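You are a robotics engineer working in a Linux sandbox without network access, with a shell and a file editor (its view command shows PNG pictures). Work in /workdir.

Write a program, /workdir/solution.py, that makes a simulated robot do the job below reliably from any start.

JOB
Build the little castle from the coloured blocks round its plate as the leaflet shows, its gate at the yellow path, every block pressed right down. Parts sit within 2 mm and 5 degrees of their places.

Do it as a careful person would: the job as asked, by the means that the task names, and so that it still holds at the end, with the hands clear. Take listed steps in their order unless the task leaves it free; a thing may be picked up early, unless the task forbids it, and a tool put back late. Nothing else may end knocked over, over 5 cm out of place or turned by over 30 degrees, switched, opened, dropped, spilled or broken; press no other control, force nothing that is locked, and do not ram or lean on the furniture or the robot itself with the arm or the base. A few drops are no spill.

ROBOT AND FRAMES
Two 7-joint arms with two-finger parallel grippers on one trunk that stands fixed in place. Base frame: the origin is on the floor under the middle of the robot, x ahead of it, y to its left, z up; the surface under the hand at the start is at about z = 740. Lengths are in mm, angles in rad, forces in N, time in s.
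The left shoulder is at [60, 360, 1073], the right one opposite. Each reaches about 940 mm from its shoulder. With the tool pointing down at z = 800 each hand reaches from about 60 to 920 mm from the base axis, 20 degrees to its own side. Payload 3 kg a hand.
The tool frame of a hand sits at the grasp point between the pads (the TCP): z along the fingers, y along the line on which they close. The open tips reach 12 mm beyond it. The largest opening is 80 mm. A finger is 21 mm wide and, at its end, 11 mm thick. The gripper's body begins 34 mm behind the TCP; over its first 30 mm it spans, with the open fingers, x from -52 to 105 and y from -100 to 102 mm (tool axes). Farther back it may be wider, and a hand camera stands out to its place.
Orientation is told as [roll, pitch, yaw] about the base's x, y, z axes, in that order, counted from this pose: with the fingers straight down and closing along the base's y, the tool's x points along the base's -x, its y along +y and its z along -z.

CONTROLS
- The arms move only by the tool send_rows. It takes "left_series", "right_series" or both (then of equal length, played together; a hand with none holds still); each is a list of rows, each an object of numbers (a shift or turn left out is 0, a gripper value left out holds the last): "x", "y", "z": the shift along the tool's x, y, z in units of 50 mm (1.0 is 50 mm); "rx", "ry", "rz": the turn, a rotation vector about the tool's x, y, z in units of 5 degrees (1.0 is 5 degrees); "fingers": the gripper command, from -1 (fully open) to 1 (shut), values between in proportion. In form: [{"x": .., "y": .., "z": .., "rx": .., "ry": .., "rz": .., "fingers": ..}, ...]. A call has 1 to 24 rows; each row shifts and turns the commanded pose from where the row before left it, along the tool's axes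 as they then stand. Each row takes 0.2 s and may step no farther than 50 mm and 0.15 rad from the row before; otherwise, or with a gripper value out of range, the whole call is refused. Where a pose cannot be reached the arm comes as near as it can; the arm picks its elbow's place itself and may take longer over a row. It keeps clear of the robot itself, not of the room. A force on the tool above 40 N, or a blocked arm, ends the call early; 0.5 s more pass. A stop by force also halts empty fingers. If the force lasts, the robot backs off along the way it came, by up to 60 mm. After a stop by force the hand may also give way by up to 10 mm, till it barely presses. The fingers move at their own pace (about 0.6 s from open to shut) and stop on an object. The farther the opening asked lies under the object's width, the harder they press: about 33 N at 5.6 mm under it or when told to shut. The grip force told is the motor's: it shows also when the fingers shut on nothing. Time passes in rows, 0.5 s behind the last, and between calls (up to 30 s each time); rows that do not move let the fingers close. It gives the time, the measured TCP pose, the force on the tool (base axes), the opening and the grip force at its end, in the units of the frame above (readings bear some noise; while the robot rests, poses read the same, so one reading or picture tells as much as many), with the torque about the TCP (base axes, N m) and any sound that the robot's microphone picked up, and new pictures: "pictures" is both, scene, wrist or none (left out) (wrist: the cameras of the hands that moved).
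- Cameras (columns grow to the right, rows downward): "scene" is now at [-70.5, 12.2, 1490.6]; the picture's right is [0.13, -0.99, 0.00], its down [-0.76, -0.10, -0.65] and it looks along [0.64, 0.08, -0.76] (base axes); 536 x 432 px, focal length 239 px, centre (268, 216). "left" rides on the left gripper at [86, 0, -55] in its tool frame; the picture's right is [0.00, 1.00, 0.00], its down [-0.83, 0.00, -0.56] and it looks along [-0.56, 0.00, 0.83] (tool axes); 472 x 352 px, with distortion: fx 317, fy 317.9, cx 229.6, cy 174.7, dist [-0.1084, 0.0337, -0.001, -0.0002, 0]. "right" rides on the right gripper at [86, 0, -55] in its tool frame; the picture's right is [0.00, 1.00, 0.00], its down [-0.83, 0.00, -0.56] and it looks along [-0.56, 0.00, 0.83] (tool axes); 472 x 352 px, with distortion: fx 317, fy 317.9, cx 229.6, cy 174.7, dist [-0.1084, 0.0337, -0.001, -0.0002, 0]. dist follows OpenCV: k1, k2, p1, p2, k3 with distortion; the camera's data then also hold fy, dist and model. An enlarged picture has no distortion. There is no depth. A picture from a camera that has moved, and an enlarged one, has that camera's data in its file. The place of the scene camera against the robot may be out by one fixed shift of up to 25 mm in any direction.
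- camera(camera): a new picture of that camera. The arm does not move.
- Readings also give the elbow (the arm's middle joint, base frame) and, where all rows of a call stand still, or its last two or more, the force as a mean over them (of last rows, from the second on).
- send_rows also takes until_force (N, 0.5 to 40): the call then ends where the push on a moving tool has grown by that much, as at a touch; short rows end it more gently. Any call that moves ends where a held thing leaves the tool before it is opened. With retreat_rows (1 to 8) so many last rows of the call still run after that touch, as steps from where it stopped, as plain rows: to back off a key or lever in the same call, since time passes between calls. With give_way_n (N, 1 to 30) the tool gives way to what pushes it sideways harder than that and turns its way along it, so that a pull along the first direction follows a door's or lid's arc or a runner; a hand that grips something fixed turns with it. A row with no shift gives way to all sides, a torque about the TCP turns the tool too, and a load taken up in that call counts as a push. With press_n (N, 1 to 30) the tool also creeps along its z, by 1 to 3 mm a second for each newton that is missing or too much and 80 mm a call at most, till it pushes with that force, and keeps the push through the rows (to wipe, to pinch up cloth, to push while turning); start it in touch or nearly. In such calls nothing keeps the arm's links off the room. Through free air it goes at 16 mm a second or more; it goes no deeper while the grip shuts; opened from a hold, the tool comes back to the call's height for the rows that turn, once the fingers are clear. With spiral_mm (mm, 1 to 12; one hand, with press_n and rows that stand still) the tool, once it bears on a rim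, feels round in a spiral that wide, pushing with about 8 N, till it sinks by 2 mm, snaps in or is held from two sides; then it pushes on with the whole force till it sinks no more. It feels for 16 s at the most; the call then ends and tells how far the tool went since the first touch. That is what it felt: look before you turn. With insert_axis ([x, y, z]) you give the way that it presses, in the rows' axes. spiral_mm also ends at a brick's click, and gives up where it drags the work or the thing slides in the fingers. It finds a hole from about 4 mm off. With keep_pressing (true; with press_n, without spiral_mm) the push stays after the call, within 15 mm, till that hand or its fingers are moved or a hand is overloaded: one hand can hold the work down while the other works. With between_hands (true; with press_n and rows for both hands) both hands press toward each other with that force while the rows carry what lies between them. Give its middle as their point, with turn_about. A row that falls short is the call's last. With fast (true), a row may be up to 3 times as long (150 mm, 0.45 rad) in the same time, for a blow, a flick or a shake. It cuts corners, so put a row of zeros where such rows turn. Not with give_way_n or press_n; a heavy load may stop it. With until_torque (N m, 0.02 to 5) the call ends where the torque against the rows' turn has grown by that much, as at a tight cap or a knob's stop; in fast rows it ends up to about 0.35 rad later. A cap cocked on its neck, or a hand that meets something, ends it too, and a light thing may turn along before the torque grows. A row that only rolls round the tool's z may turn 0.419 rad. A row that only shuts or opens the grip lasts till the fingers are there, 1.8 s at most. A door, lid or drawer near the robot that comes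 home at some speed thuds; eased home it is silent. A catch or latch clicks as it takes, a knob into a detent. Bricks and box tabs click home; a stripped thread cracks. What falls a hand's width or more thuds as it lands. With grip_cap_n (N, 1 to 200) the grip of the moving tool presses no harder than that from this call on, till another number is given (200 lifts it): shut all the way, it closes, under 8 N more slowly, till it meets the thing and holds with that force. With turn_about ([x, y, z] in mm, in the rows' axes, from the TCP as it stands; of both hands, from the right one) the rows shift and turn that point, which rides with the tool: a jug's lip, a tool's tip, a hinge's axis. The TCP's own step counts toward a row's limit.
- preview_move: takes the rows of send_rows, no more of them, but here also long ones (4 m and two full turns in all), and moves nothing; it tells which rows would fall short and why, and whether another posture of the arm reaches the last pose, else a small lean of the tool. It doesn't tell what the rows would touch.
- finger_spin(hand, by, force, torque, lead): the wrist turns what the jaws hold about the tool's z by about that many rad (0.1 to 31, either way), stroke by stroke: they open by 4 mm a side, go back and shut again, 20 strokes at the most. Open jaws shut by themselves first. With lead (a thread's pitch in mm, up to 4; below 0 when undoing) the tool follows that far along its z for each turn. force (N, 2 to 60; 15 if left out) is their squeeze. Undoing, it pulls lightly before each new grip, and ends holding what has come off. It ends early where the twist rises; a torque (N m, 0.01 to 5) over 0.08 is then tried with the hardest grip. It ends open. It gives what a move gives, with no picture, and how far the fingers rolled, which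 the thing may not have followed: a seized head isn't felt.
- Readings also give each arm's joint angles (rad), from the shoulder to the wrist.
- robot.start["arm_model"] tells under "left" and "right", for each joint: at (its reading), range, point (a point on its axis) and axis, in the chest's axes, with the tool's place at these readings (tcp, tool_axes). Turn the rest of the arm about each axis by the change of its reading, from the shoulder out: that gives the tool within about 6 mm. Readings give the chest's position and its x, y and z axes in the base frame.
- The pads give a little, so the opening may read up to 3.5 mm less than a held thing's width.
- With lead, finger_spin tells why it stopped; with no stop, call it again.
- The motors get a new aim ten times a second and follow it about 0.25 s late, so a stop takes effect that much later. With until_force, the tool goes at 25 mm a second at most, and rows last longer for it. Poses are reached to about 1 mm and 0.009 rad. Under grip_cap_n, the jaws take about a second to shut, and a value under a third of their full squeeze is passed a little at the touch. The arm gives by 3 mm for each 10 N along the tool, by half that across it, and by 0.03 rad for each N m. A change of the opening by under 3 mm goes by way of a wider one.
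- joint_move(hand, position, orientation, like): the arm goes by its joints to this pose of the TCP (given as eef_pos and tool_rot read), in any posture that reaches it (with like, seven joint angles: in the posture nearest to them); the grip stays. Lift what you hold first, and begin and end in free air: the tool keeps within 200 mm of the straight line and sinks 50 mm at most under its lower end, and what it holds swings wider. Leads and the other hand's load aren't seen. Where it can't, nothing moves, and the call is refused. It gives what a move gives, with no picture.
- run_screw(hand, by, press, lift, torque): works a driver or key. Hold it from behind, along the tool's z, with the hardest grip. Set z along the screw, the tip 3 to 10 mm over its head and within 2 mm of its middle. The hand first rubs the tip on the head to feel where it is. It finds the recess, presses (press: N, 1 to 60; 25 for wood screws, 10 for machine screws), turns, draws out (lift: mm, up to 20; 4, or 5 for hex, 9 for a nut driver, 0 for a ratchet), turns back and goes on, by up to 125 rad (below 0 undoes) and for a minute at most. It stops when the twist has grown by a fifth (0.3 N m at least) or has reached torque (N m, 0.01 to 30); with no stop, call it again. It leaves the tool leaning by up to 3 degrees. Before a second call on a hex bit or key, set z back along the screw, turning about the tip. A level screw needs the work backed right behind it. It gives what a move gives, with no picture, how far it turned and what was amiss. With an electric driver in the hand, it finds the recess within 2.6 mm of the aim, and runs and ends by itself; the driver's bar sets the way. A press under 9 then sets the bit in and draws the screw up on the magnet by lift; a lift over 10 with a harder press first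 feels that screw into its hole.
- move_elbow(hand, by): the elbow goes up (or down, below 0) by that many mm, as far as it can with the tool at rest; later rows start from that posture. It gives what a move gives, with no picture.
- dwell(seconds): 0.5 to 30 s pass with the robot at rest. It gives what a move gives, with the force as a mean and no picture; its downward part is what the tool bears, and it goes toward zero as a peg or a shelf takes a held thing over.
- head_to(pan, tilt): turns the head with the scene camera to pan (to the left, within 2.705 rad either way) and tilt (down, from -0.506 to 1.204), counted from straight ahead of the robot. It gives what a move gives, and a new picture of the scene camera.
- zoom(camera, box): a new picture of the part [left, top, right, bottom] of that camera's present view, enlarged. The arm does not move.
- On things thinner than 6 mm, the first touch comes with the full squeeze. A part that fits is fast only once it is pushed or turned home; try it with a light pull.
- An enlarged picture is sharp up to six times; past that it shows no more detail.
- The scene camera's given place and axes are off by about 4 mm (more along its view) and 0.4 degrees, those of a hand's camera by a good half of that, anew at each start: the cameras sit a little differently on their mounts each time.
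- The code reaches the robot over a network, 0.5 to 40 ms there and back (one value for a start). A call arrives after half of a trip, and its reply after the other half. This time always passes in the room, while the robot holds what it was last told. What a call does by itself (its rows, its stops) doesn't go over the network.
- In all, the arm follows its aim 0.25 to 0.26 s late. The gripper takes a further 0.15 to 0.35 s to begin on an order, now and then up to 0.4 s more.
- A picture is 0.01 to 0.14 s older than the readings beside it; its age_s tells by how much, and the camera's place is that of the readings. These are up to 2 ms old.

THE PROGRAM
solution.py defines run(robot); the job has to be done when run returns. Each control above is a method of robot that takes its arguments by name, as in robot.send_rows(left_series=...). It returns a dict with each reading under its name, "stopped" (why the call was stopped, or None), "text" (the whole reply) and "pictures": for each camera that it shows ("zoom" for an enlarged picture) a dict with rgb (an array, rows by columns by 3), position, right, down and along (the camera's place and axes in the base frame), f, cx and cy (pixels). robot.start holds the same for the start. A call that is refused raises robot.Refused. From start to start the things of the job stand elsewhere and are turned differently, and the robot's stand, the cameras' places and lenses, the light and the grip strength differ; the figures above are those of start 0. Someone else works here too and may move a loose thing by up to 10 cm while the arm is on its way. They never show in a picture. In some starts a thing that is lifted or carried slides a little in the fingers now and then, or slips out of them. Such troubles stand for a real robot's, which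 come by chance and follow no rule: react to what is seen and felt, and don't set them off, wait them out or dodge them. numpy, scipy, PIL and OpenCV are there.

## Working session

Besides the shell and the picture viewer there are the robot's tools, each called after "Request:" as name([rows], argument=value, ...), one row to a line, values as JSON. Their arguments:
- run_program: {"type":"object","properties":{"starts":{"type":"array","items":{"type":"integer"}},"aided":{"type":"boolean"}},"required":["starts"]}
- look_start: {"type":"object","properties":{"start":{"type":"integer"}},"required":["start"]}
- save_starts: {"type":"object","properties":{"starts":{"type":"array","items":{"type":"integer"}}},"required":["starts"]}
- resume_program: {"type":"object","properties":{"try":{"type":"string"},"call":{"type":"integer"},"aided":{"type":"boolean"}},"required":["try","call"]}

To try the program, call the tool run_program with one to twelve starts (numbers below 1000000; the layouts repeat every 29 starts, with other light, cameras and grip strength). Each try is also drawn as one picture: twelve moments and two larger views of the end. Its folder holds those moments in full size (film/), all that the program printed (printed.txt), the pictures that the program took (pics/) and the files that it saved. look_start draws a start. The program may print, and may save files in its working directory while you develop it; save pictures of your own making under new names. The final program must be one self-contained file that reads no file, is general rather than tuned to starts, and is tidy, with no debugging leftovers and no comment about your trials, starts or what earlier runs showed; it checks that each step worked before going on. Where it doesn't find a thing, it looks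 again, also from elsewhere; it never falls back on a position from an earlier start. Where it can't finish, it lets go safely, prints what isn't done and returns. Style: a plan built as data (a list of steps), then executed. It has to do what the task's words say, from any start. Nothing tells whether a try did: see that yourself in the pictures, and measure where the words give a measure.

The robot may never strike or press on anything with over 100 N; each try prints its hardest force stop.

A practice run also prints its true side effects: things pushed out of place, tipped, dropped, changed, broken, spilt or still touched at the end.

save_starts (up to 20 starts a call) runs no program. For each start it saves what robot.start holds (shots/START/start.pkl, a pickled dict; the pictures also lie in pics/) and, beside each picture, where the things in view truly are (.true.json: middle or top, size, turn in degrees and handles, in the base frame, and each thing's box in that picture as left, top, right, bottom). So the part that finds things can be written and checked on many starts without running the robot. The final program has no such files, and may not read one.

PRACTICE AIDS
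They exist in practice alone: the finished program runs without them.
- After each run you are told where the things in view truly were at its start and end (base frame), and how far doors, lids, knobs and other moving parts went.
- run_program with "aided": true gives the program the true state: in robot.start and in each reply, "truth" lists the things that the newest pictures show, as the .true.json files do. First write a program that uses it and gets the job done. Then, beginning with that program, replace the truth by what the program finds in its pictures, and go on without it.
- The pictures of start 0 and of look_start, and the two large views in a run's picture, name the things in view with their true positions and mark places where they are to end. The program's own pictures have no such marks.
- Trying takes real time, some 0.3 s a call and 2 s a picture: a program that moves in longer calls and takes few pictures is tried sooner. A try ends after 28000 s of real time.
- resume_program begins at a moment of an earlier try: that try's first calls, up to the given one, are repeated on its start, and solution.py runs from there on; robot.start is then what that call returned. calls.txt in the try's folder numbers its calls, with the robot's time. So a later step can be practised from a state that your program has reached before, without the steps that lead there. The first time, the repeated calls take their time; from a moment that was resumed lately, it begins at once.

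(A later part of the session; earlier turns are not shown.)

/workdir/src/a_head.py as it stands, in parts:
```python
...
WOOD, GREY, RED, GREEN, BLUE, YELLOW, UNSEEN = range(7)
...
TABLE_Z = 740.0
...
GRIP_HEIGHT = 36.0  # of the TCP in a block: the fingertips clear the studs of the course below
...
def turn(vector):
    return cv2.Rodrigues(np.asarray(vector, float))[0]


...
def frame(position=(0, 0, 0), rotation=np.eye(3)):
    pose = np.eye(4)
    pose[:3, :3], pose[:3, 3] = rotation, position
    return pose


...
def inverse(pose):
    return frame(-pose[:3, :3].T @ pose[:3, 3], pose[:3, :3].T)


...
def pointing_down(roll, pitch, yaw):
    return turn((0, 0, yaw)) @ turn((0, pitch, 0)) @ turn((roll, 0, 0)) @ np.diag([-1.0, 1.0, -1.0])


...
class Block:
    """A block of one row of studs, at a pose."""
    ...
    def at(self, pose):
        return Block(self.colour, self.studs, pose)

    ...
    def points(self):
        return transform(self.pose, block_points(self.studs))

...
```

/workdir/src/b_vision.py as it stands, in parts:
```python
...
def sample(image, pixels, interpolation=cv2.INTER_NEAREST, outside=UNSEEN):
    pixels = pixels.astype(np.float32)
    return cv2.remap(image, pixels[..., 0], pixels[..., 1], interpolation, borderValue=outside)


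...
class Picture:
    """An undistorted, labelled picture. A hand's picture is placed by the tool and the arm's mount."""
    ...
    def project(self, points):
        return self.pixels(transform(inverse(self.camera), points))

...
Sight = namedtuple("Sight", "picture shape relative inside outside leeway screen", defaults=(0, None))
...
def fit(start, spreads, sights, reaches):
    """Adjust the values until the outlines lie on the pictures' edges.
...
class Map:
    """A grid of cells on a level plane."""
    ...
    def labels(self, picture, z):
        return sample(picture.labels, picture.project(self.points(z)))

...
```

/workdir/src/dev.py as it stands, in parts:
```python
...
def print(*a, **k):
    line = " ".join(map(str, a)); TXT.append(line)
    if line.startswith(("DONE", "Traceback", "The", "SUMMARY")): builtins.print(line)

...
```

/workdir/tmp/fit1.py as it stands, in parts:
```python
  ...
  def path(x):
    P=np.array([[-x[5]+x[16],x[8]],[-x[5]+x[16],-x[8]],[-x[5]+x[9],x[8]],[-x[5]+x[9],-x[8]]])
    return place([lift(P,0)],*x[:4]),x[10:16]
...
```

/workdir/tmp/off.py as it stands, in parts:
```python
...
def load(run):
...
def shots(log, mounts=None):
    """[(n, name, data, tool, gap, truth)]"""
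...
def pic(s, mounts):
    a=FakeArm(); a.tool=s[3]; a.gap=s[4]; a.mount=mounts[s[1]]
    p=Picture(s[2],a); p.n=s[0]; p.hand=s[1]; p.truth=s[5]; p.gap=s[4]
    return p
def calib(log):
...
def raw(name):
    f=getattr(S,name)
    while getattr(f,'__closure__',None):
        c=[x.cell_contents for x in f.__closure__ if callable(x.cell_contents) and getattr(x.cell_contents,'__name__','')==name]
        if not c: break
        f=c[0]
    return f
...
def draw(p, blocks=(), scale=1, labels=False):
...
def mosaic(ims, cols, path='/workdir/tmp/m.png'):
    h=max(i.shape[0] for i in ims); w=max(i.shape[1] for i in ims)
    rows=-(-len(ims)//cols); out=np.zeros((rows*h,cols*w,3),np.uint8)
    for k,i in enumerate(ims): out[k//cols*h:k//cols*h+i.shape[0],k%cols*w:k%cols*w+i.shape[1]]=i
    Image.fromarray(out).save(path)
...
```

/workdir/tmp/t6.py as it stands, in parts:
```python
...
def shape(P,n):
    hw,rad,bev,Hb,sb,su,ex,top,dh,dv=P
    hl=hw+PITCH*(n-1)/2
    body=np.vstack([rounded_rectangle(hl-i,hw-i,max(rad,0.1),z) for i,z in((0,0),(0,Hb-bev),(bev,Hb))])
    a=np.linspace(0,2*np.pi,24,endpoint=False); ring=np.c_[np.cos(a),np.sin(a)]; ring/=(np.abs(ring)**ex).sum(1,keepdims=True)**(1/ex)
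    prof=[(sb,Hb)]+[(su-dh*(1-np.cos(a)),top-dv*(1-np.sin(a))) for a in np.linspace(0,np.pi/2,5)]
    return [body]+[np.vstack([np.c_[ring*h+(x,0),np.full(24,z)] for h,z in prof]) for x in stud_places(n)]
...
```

```bash
cd /workdir; cat > tmp/cast.py <<'E'
import sys; sys.path.insert(0,'/workdir/tmp')
from off import *
import os
np.set_printoptions(precision=2,suppress=True,linewidth=220)
d=json.load(open('/workdir/shots/290/pics/000_scene.true.json'))
print([t['name'][:7] for t in d['things']])
starts=sorted(int(s) for s in os.listdir('/workdir/shots'))
grid=Map((380,-450),(850,450),6.0)
rows=[];ims=[]
for s in starts:
    st=pickle.load(open(f'/workdir/shots/{s}/start.pkl','rb'))
    row=[s]
    for cam in ('scene','left','right'):
        p=Picture(st['pictures'][cam])
        px=p.project(grid.points(TABLE_Z))
        ok=(px>2).all(-1)&(px<np.array(p.labels.shape[::-1])-3).all(-1)
        ch=sample(p.chroma,px)[ok]; rgb=sample(p.rgb,px)[ok]
        row+=list(np.median(ch,0))+[np.median(rgb[:,0]),np.mean(rgb[:,0]>=253)] if len(ch) else [np.nan]*4
    rows.append(row)
rows=np.array(rows)
np.save('/workdir/tmp/cast.npy',rows)
print(np.nanpercentile(rows[:,1:],[0,2,10,50,90,98,100],axis=0))
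o=np.argsort(rows[:,1]+rows[:,2])
print(rows[o[:5]]);print(rows[o[-8:]])
print(np.corrcoef(rows[:,[1,2,5,6,9,10]].T))
for s in list(rows[o[:4],0])+list(rows[o[-4:],0]):
    ims.append(np.array(Image.open(f'/workdir/shots/{int(s)}/pics/000_scene.png').convert('RGB')))
o=np.argsort(rows[:,9]+rows[:,10])
for s in list(rows[o[:4],0])+list(rows[o[-4:],0]):
    ims.append(np.array(Image.open(f'/workdir/shots/{int(s)}/pics/000_right.png').convert('RGB')))
mosaic(ims,4)
E
python3 tmp/cast.py
```

```text
['three-s', 'three-s', 'three-s', 'three-s', 'two-stu', 'two-stu', 'one-stu', 'one-stu', 'two-stu', 'two-stu', 'four-st', 'two-stu', 'two-stu', 'one-stu', 'one-stu', 'two-stu']
[[  0.09   0.37 102.     0.     0.05   0.36  99.     0.     0.01   0.33  86.     0.  ]
 [  0.1    0.39 108.96   0.     0.1    0.4  107.86   0.     0.08   0.36 100.98   0.  ]
 [  0.13   0.44 113.8    0.     0.13   0.42 115.9    0.     0.13   0.42 113.     0.  ]
 [  0.17   0.48 130.     0.     0.17   0.48 138.     0.     0.17   0.47 135.     0.  ]
 [  0.22   0.53 158.     0.     0.2    0.52 170.1    0.     0.2    0.51 164.1    0.  ]
 [  0.25   0.55 178.     0.01   0.24   0.54 186.06   0.     0.22   0.54 185.     0.01]
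 [  0.39   0.63 203.     0.1    0.24   0.55 253.     0.51   0.24   0.55 195.     0.02]]
[[386.     0.09   0.4  152.     0.     0.11   0.41 169.     0.     0.12   0.4  155.     0.  ]
 [366.     0.13   0.37 158.     0.     0.12   0.39 171.     0.     0.13   0.38 169.     0.  ]
 [353.     0.12   0.39 128.     0.     0.12   0.42 116.     0.     0.09   0.36 104.     0.  ]
 [333.     0.14   0.38 158.     0.     0.1    0.36 141.     0.     0.08   0.33 126.     0.  ]
 [298.     0.11   0.43 143.     0.     0.21   0.47 131.     0.     0.15   0.44 135.     0.  ]]
[[ 10.     0.23   0.51 109.     0.     0.17   0.48 110.     0.     0.18   0.46 101.     0.  ]
 [321.     0.22   0.53 138.     0.     0.16   0.47 137.     0.     0.19   0.5  143.     0.  ]
 [388.     0.22   0.54 138.     0.     0.22   0.5  150.     0.     0.24   0.51 136.     0.  ]
 [360.     0.23   0.54 149.     0.     0.16   0.51 167.     0.     0.14   0.48 128.     0.  ]
 [380.     0.22   0.57 117.     0.     0.18   0.54 108.     0.     0.18   0.52 100.     0.  ]
 [357.     0.25   0.55 135.     0.     0.18   0.51 136.     0.     0.2    0.54 109.     0.  ]
 [391.     0.27   0.55 115.     0.     0.17   0.5  101.     0.     0.19   0.5  109.     0.  ]
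 [106.     0.39   0.63 142.     0.     0.19   0.49 166.     0.     0.2    0.5  122.     0.  ]]
[[1.   0.71 0.23 0.18 0.42 0.31]
 [0.71 1.   0.25 0.59 0.4  0.65]
 [0.23 0.25 1.   0.59 0.4  0.33]
 [0.18 0.59 0.59 1.   0.37 0.67]
 [0.42 0.4  0.4  0.37 1.   0.73]
 [0.31 0.65 0.33 0.67 0.73 1.  ]]
```

View /workdir/tmp/m.png

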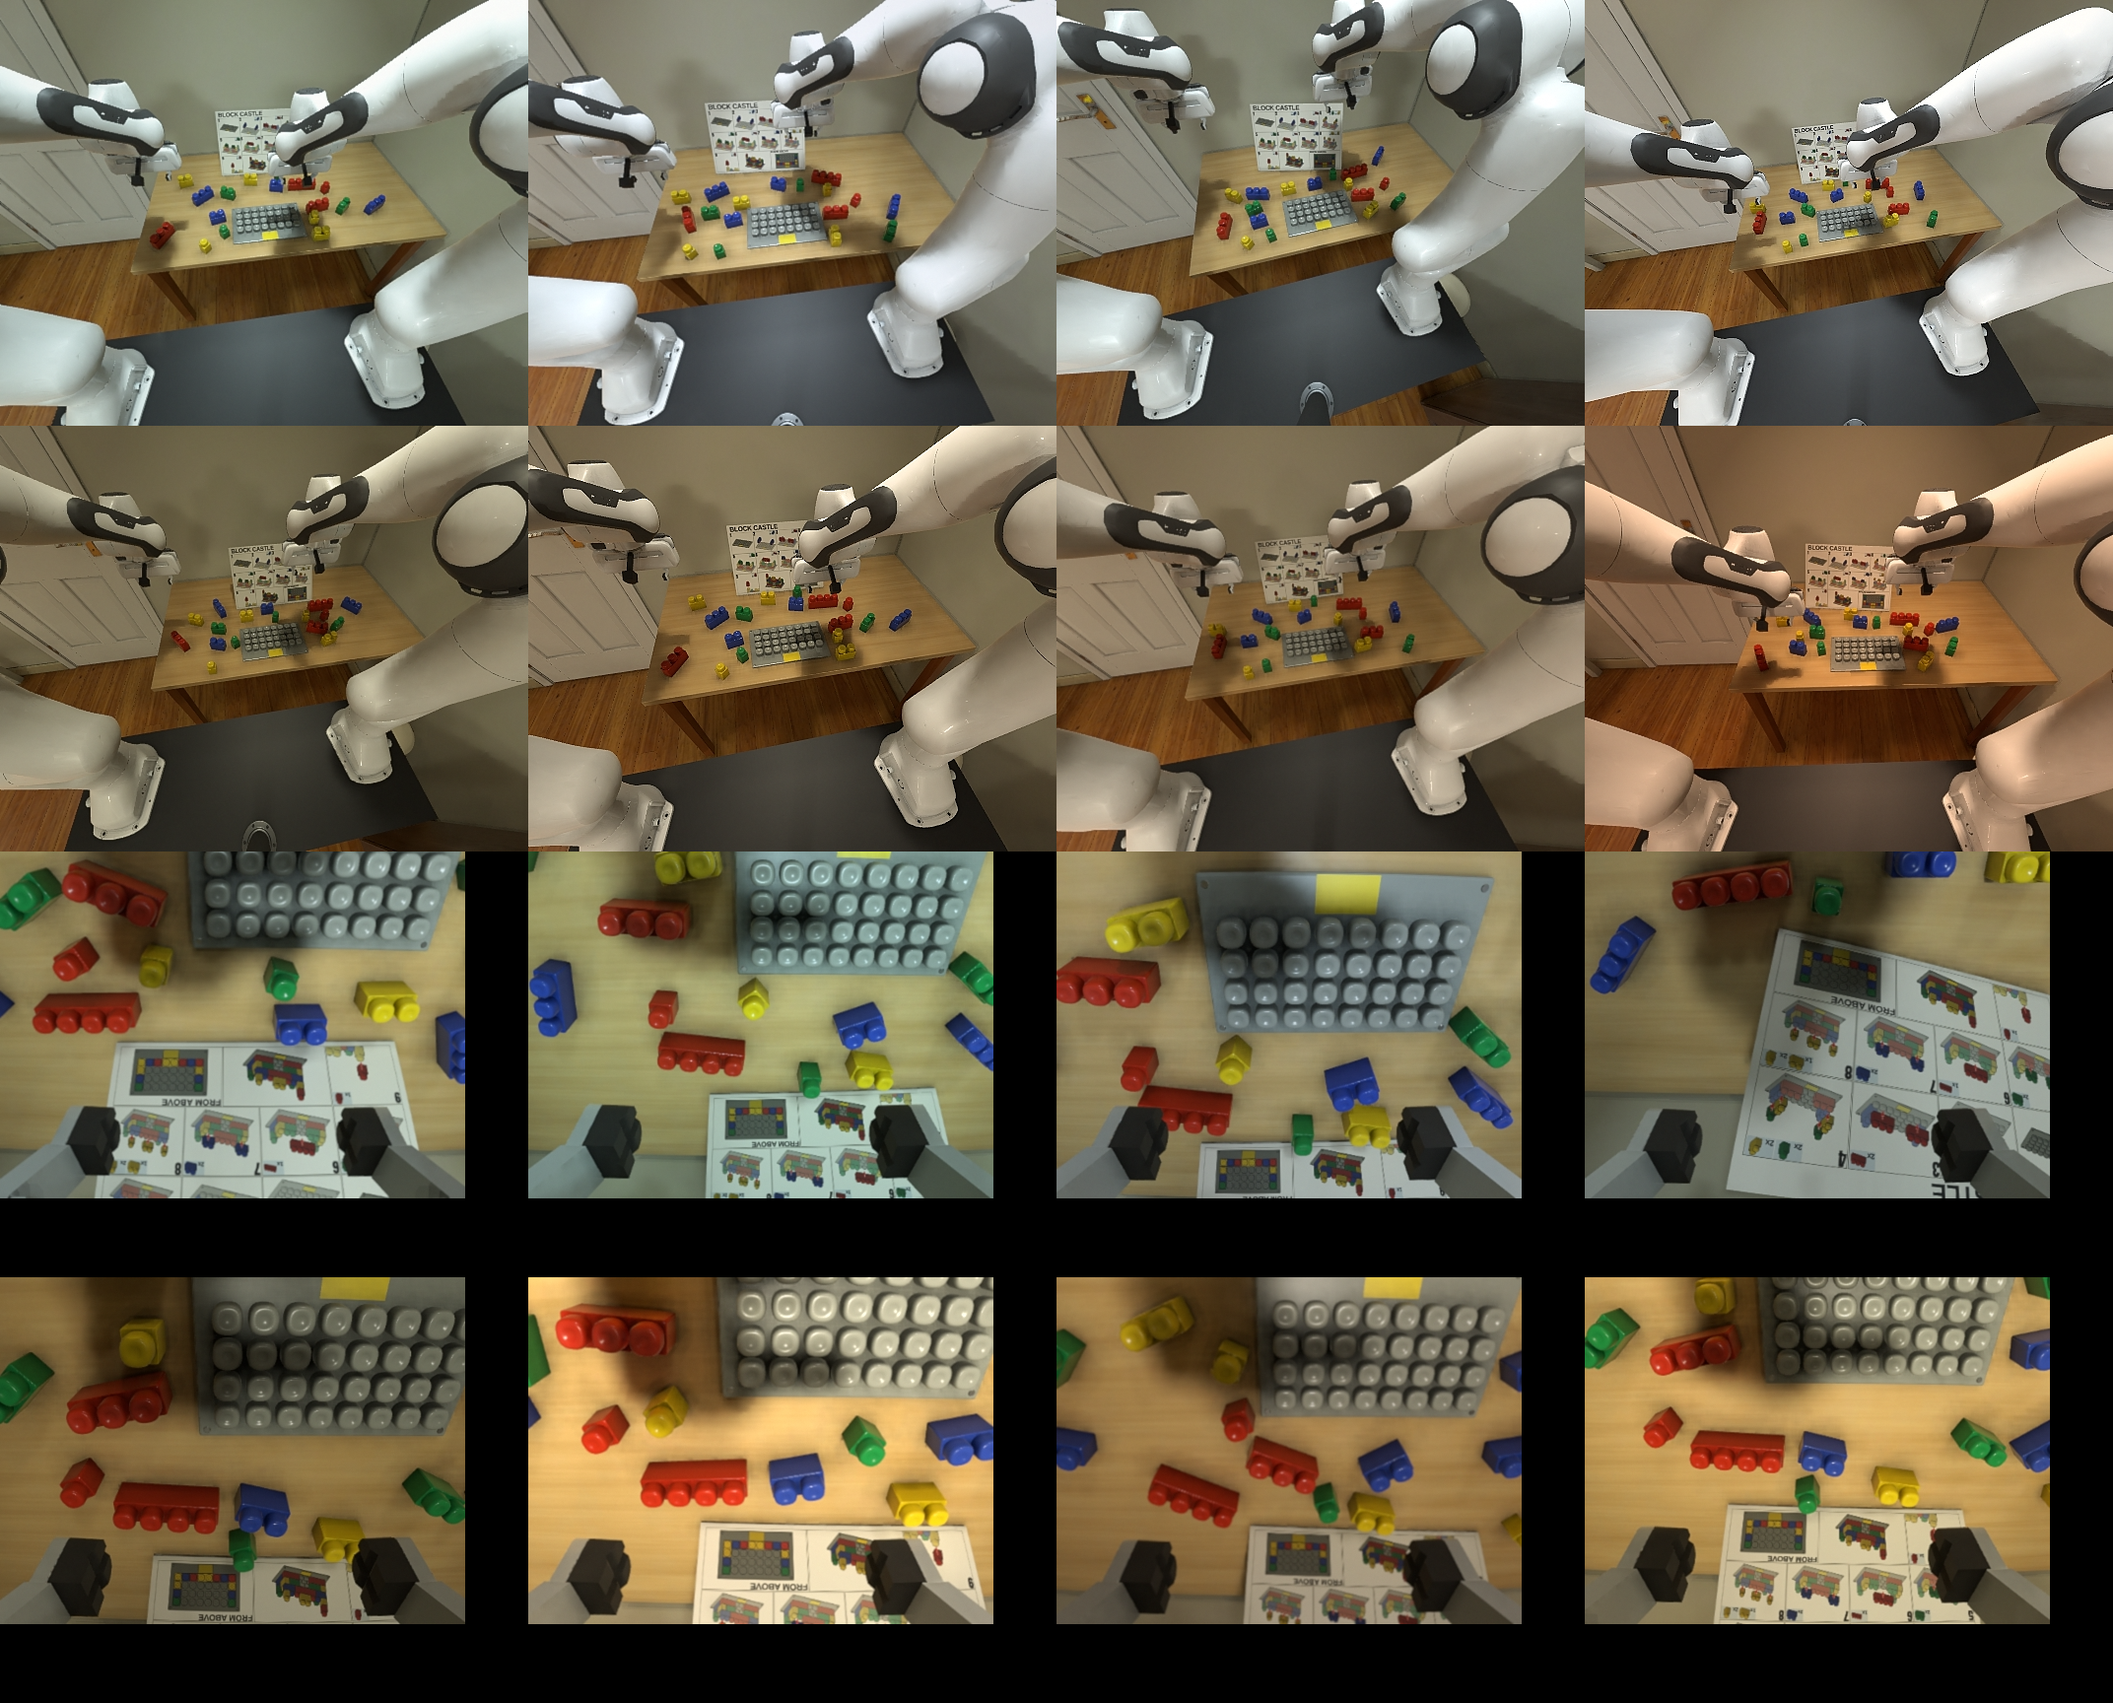

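```bash
cd /workdir; cat > tmp/t23.py <<'E'
import sys; sys.path.insert(0,'/workdir/tmp')
from off import *
rows=np.load('/workdir/tmp/cast.npy')
ims=[]
L=[(rows[i,4+4*k]*1000+rows[i,3+4*k],int(rows[i,0]),c) for i in range(len(rows)) for k,c in enumerate(('scene','left','right'))]
L.sort()
print(L[:3],L[-6:])
for _,s,c in L[-4:]+L[:2]:
    st=pickle.load(open(f'/workdir/shots/{s}/start.pkl','rb'))
    p=Picture(st['pictures'][c]); p.n=f'{s}{c}'
    ims+=[draw(p),draw(p,labels=True)]
mosaic(ims,4)
E
python3 tmp/t23.py
```

```text
[(np.float64(86.0), 295, 'right'), (np.float64(99.0), 6, 'left'), (np.float64(100.0), 380, 'right')] [(np.float64(189.0), 301, 'left'), (np.float64(192.67932489451476), 352, 'scene'), (np.float64(202.32957511222466), 334, 'right'), (np.float64(216.46732719981128), 352, 'right'), (np.float64(300.8059071729958), 301, 'scene'), (np.float64(766.4525256031939), 336, 'left')]
```

View /workdir/tmp/m.png

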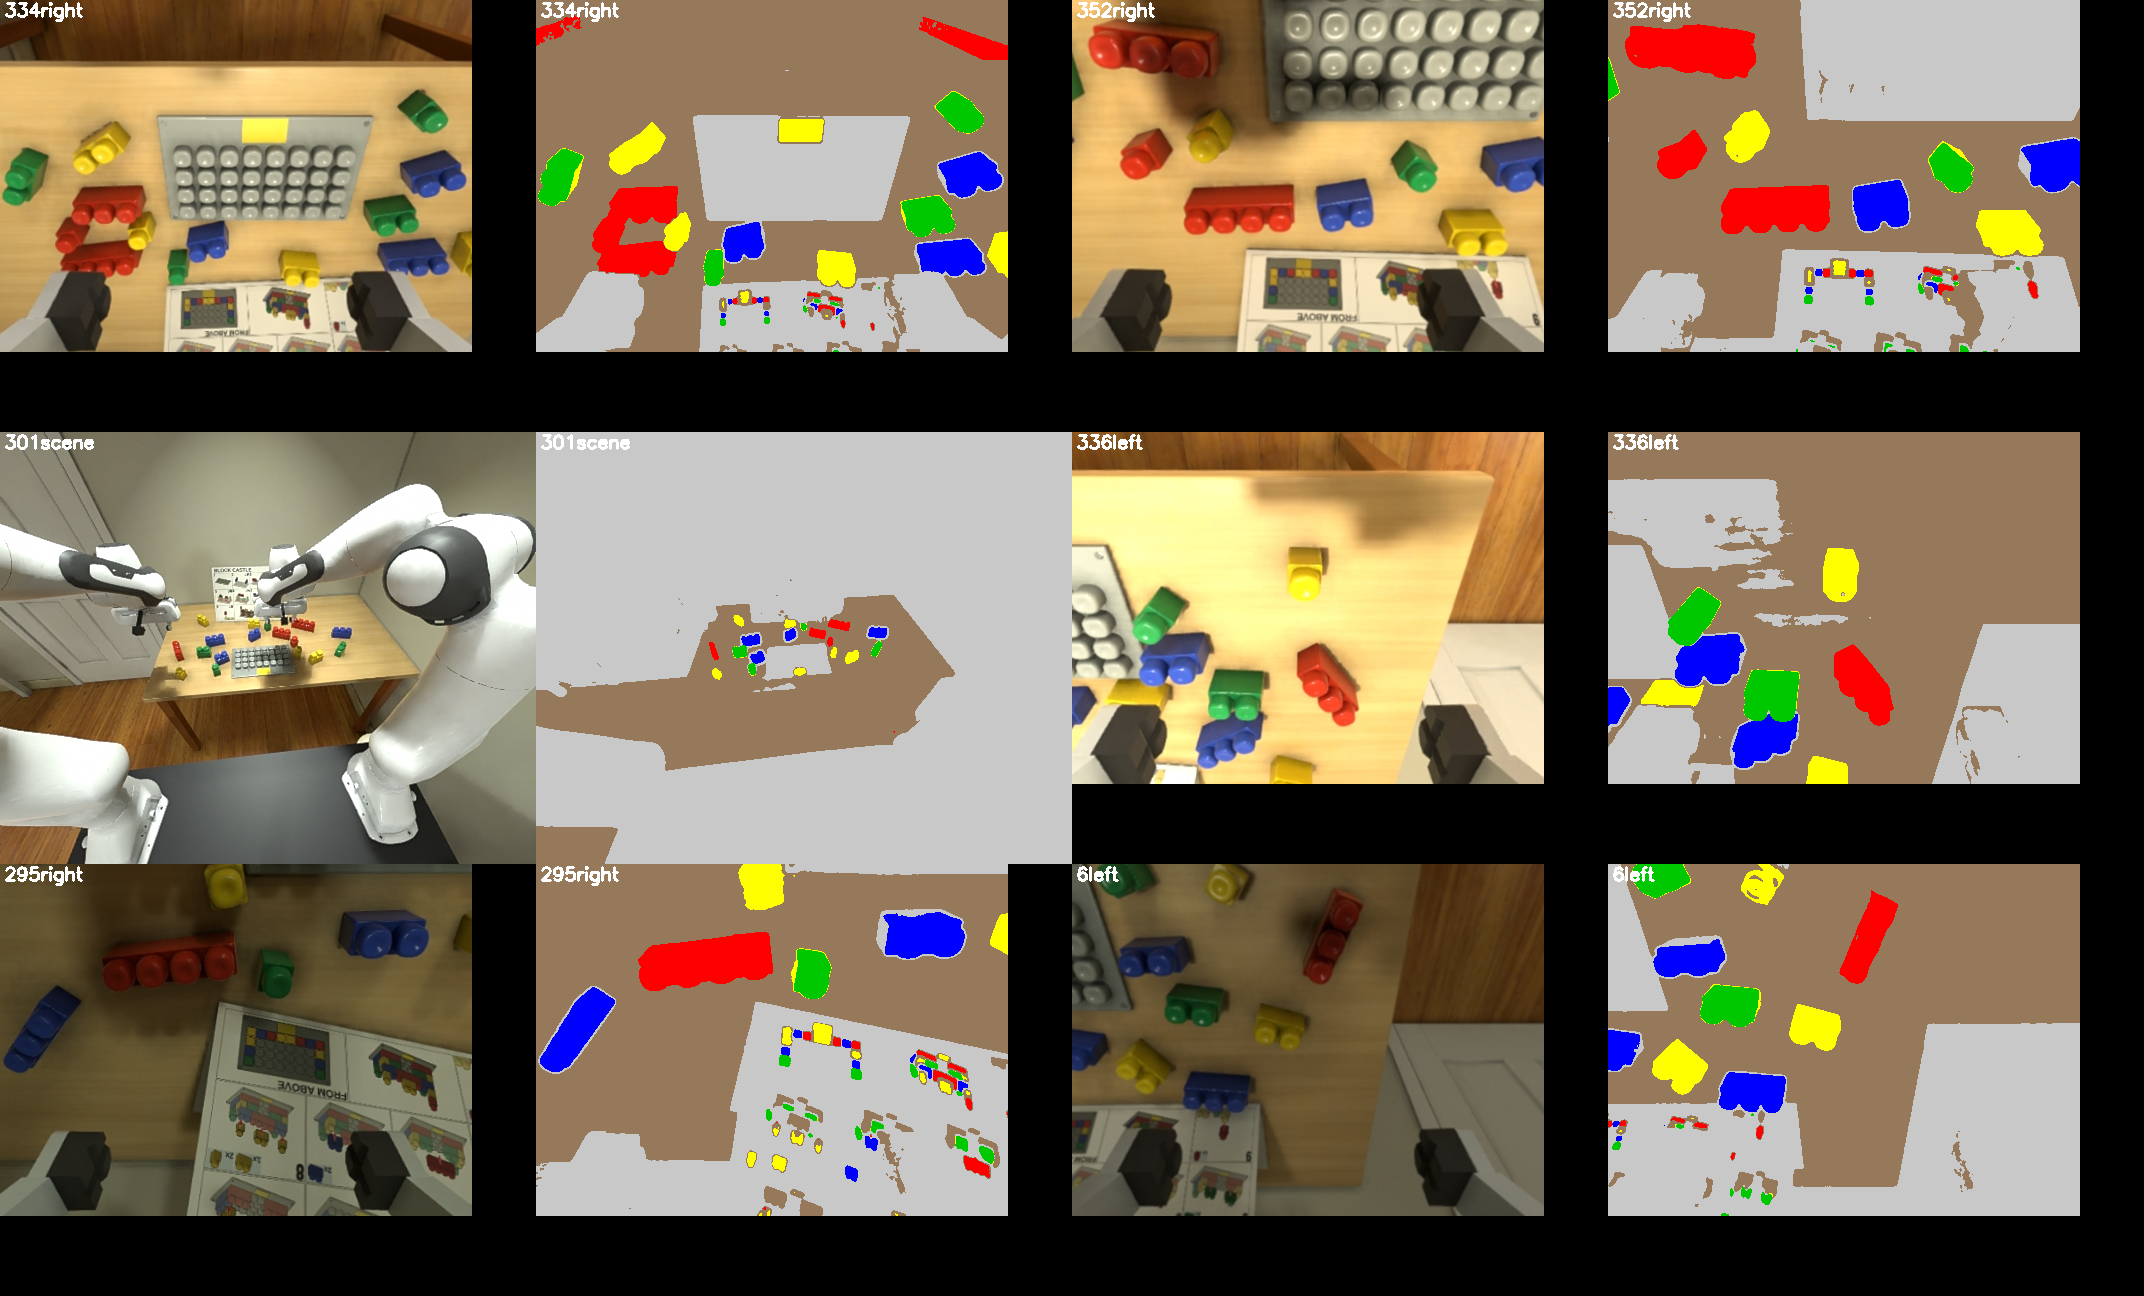

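```bash
cd /workdir; cat > tmp/t24.py <<'E'
import sys; sys.path.insert(0,'/workdir/tmp')
from off import *
np.set_printoptions(precision=2,suppress=True,linewidth=220)
log=load('021_start96')
pl,mounts=calib(log)
sh={s[0]:s for s in shots(log)}
p=pic(sh[412],mounts)
load_=Block(BLUE,2,inverse(frame((0,0,GRIP_HEIGHT),pointing_down(0,0,0))))
def pose_of(values): return frame(values[:3], turn((0, values[3], 0))) @ load_.pose
view = inverse(p.camera) @ p.tool
for inside in ([BLUE,WOOD],[BLUE,WOOD,GREY]):
    sight = Sight(p, load_.shape, lambda values: view @ pose_of(values), inside, None)
    fits = [fit((along, 0, down, swing), (1, 0.3, 1, 0.02), [sight], (3, 2, 1, 1)) for along, down, swing in itertools.product((0, -5, 5), (0, 5, 10), (0, -0.12, 0.12))]
    print(fits[0], sorted(fits,key=lambda f:-f[1])[:3])
    v=max(fits, key=lambda found: found[1] * (1.25 if found is fits[0] else 1))[0]
    print(raw('match')(load_.at(p.tool@pose_of(v)),[p]))
print(p.chroma[150:240:10,230],p.rgb[150:240:10,230])
print(np.median(p.chroma[p.labels==WOOD],0))
E
python3 tmp/t24.py; python3 -c "
import numpy as np
r=np.load('/workdir/tmp/cast.npy'); print(r[r[:,0]==96].round(2))"
```

```text
(array([-0.07, -0.37,  0.57, -0.01]), 34) [(array([-0.23, -0.28,  8.46,  0.  ]), 37), (array([-0.07, -0.37,  0.57, -0.01]), 34), (array([-2.93,  0.43,  5.9 ,  0.  ]), 34)]
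Match(seen=np.float64(1898.7218438745952), fill=np.float64(0.992896937387817), spill=np.float64(0.0), gain=np.float64(1745.6099594644113))
(array([-0.1 , -0.38, -1.19, -0.01]), 90) [(array([-1.09, -0.36, -0.96,  0.05]), 92), (array([-0.1 , -0.38, -1.19, -0.01]), 90), (array([ 1.16, -0.4 , -1.  , -0.07]), 86)]
Match(seen=np.float64(1849.0777007375746), fill=np.float64(0.9940474426493885), spill=np.float64(0.0), gain=np.float64(1704.050169987704))
[[ 0.14 -0.06]
 [ 0.12 -0.08]
 [ 0.1  -0.08]
 [ 0.09 -0.11]
 [ 0.09 -0.14]
 [ 0.06 -0.15]
 [ 0.09 -0.19]
 [ 0.09 -0.19]
 [ 0.02 -0.26]] [[54. 46. 49.]
 [51. 45. 49.]
 [49. 44. 48.]
 [47. 43. 48.]
 [45. 41. 48.]
 [44. 41. 48.]
 [43. 39. 49.]
 [42. 38. 47.]
 [36. 35. 46.]]
[0.24 0.56]
[[9.60e+01 2.00e-01 4.80e-01 1.65e+02 0.00e+00 1.70e-01 4.60e-01 1.84e+02
  0.00e+00 2.20e-01 5.40e-01 1.85e+02 0.00e+00]]
```

Request:
save_starts(starts=[406,407,408,409,410,411,412,413,414,415,416,417,418,419,420,421,422,423,424,425])

```text
shots/406: start.pkl, pics/000_scene.true.json, pics/000_right.true.json, pics/000_left.true.json
shots/407: start.pkl, pics/000_scene.true.json, pics/000_right.true.json, pics/000_left.true.json
shots/408: start.pkl, pics/000_scene.true.json, pics/000_right.true.json, pics/000_left.true.json
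shots/409: start.pkl, pics/000_scene.true.json, pics/000_right.true.json, pics/000_left.true.json
shots/410: start.pkl, pics/000_scene.true.json, pics/000_right.true.json, pics/000_left.true.json
shots/411: start.pkl, pics/000_scene.true.json, pics/000_right.true.json, pics/000_left.true.json
shots/412: start.pkl, pics/000_scene.true.json, pics/000_right.true.json, pics/000_left.true.json
shots/413: start.pkl, pics/000_scene.true.json, pics/000_right.true.json, pics/000_left.true.json
shots/414: start.pkl, pics/000_scene.true.json, pics/000_right.true.json, pics/000_left.true.json
shots/415: start.pkl, pics/000_scene.true.json, pics/000_right.true.json, pics/000_left.true.json
shots/416: start.pkl, pics/000_scene.true.json, pics/000_right.true.json, pics/000_left.true.json
shots/417: start.pkl, pics/000_scene.true.json, pics/000_right.true.json, pics/000_left.true.json
shots/418: start.pkl, pics/000_scene.true.json, pics/000_right.true.json, pics/000_left.true.json
shots/419: start.pkl, pics/000_scene.true.json, pics/000_right.true.json, pics/000_left.true.json
shots/420: start.pkl, pics/000_scene.true.json, pics/000_right.true.json, pics/000_left.true.json
shots/421: start.pkl, pics/000_scene.true.json, pics/000_right.true.json, pics/000_left.true.json
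shots/422: start.pkl, pics/000_scene.true.json, pics/000_right.true.json, pics/000_left.true.json
shots/423: start.pkl, pics/000_scene.true.json, pics/000_right.true.json, pics/000_left.true.json
shots/424: start.pkl, pics/000_scene.true.json, pics/000_right.true.json, pics/000_left.true.json
shots/425: start.pkl, pics/000_scene.true.json, pics/000_right.true.json, pics/000_left.true.json
```

Request:
save_starts(starts=[435,436,437,438,439,440,441,442,443,444,445,446,447,448,449,450,451,452,453,454])

```text
shots/435: start.pkl, pics/000_scene.true.json, pics/000_right.true.json, pics/000_left.true.json
shots/436: start.pkl, pics/000_scene.true.json, pics/000_right.true.json, pics/000_left.true.json
shots/437: start.pkl, pics/000_scene.true.json, pics/000_right.true.json, pics/000_left.true.json
shots/438: start.pkl, pics/000_scene.true.json, pics/000_right.true.json, pics/000_left.true.json
shots/439: start.pkl, pics/000_scene.true.json, pics/000_right.true.json, pics/000_left.true.json
shots/440: start.pkl, pics/000_scene.true.json, pics/000_right.true.json, pics/000_left.true.json
shots/441: start.pkl, pics/000_scene.true.json, pics/000_right.true.json, pics/000_left.true.json
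shots/442: start.pkl, pics/000_scene.true.json, pics/000_right.true.json, pics/000_left.true.json
shots/443: start.pkl, pics/000_scene.true.json, pics/000_right.true.json, pics/000_left.true.json
shots/444: start.pkl, pics/000_scene.true.json, pics/000_right.true.json, pics/000_left.true.json
shots/445: start.pkl, pics/000_scene.true.json, pics/000_right.true.json, pics/000_left.true.json
shots/446: start.pkl, pics/000_scene.true.json, pics/000_right.true.json, pics/000_left.true.json
shots/447: start.pkl, pics/000_scene.true.json, pics/000_right.true.json, pics/000_left.true.json
shots/448: start.pkl, pics/000_scene.true.json, pics/000_right.true.json, pics/000_left.true.json
shots/449: start.pkl, pics/000_scene.true.json, pics/000_right.true.json, pics/000_left.true.json
shots/450: start.pkl, pics/000_scene.true.json, pics/000_right.true.json, pics/000_left.true.json
shots/451: start.pkl, pics/000_scene.true.json, pics/000_right.true.json, pics/000_left.true.json
shots/452: start.pkl, pics/000_scene.true.json, pics/000_right.true.json, pics/000_left.true.json
shots/453: start.pkl, pics/000_scene.true.json, pics/000_right.true.json, pics/000_left.true.json
shots/454: start.pkl, pics/000_scene.true.json, pics/000_right.true.json, pics/000_left.true.json
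```

Request:
save_starts(starts=[464,465,466,467,468,469,470,471,472,473,474,475,476,477,478,479,480,481,482,483])

```text
shots/464: start.pkl, pics/000_scene.true.json, pics/000_right.true.json, pics/000_left.true.json
shots/465: start.pkl, pics/000_scene.true.json, pics/000_right.true.json, pics/000_left.true.json
shots/466: start.pkl, pics/000_scene.true.json, pics/000_right.true.json, pics/000_left.true.json
shots/467: start.pkl, pics/000_scene.true.json, pics/000_right.true.json, pics/000_left.true.json
shots/468: start.pkl, pics/000_scene.true.json, pics/000_right.true.json, pics/000_left.true.json
shots/469: start.pkl, pics/000_scene.true.json, pics/000_right.true.json, pics/000_left.true.json
shots/470: start.pkl, pics/000_scene.true.json, pics/000_right.true.json, pics/000_left.true.json
shots/471: start.pkl, pics/000_scene.true.json, pics/000_right.true.json, pics/000_left.true.json
shots/472: start.pkl, pics/000_scene.true.json, pics/000_right.true.json, pics/000_left.true.json
shots/473: start.pkl, pics/000_scene.true.json, pics/000_right.true.json, pics/000_left.true.json
shots/474: start.pkl, pics/000_scene.true.json, pics/000_right.true.json, pics/000_left.true.json
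shots/475: start.pkl, pics/000_scene.true.json, pics/000_right.true.json, pics/000_left.true.json
shots/476: start.pkl, pics/000_scene.true.json, pics/000_right.true.json, pics/000_left.true.json
shots/477: start.pkl, pics/000_scene.true.json, pics/000_right.true.json, pics/000_left.true.json
shots/478: start.pkl, pics/000_scene.true.json, pics/000_right.true.json, pics/000_left.true.json
shots/479: start.pkl, pics/000_scene.true.json, pics/000_right.true.json, pics/000_left.true.json
shots/480: start.pkl, pics/000_scene.true.json, pics/000_right.true.json, pics/000_left.true.json
shots/481: start.pkl, pics/000_scene.true.json, pics/000_right.true.json, pics/000_left.true.json
shots/482: start.pkl, pics/000_scene.true.json, pics/000_right.true.json, pics/000_left.true.json
shots/483: start.pkl, pics/000_scene.true.json, pics/000_right.true.json, pics/000_left.true.json
```

Request:
save_starts(starts=[493,494,495,496,497,498,499,500,501,502,503,504,505,506,507,508,509,510,511,512])

```text
shots/493: start.pkl, pics/000_scene.true.json, pics/000_right.true.json, pics/000_left.true.json
shots/494: start.pkl, pics/000_scene.true.json, pics/000_right.true.json, pics/000_left.true.json
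shots/495: start.pkl, pics/000_scene.true.json, pics/000_right.true.json, pics/000_left.true.json
shots/496: start.pkl, pics/000_scene.true.json, pics/000_right.true.json, pics/000_left.true.json
shots/497: start.pkl, pics/000_scene.true.json, pics/000_right.true.json, pics/000_left.true.json
shots/498: start.pkl, pics/000_scene.true.json, pics/000_right.true.json, pics/000_left.true.json
shots/499: start.pkl, pics/000_scene.true.json, pics/000_right.true.json, pics/000_left.true.json
shots/500: start.pkl, pics/000_scene.true.json, pics/000_right.true.json, pics/000_left.true.json
shots/501: start.pkl, pics/000_scene.true.json, pics/000_right.true.json, pics/000_left.true.json
shots/502: start.pkl, pics/000_scene.true.json, pics/000_right.true.json, pics/000_left.true.json
shots/503: start.pkl, pics/000_scene.true.json, pics/000_right.true.json, pics/000_left.true.json
shots/504: start.pkl, pics/000_scene.true.json, pics/000_right.true.json, pics/000_left.true.json
shots/505: start.pkl, pics/000_scene.true.json, pics/000_right.true.json, pics/000_left.true.json
shots/506: start.pkl, pics/000_scene.true.json, pics/000_right.true.json, pics/000_left.true.json
shots/507: start.pkl, pics/000_scene.true.json, pics/000_right.true.json, pics/000_left.true.json
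shots/508: start.pkl, pics/000_scene.true.json, pics/000_right.true.json, pics/000_left.true.json
shots/509: start.pkl, pics/000_scene.true.json, pics/000_right.true.json, pics/000_left.true.json
shots/510: start.pkl, pics/000_scene.true.json, pics/000_right.true.json, pics/000_left.true.json
shots/511: start.pkl, pics/000_scene.true.json, pics/000_right.true.json, pics/000_left.true.json
shots/512: start.pkl, pics/000_scene.true.json, pics/000_right.true.json, pics/000_left.true.json
```

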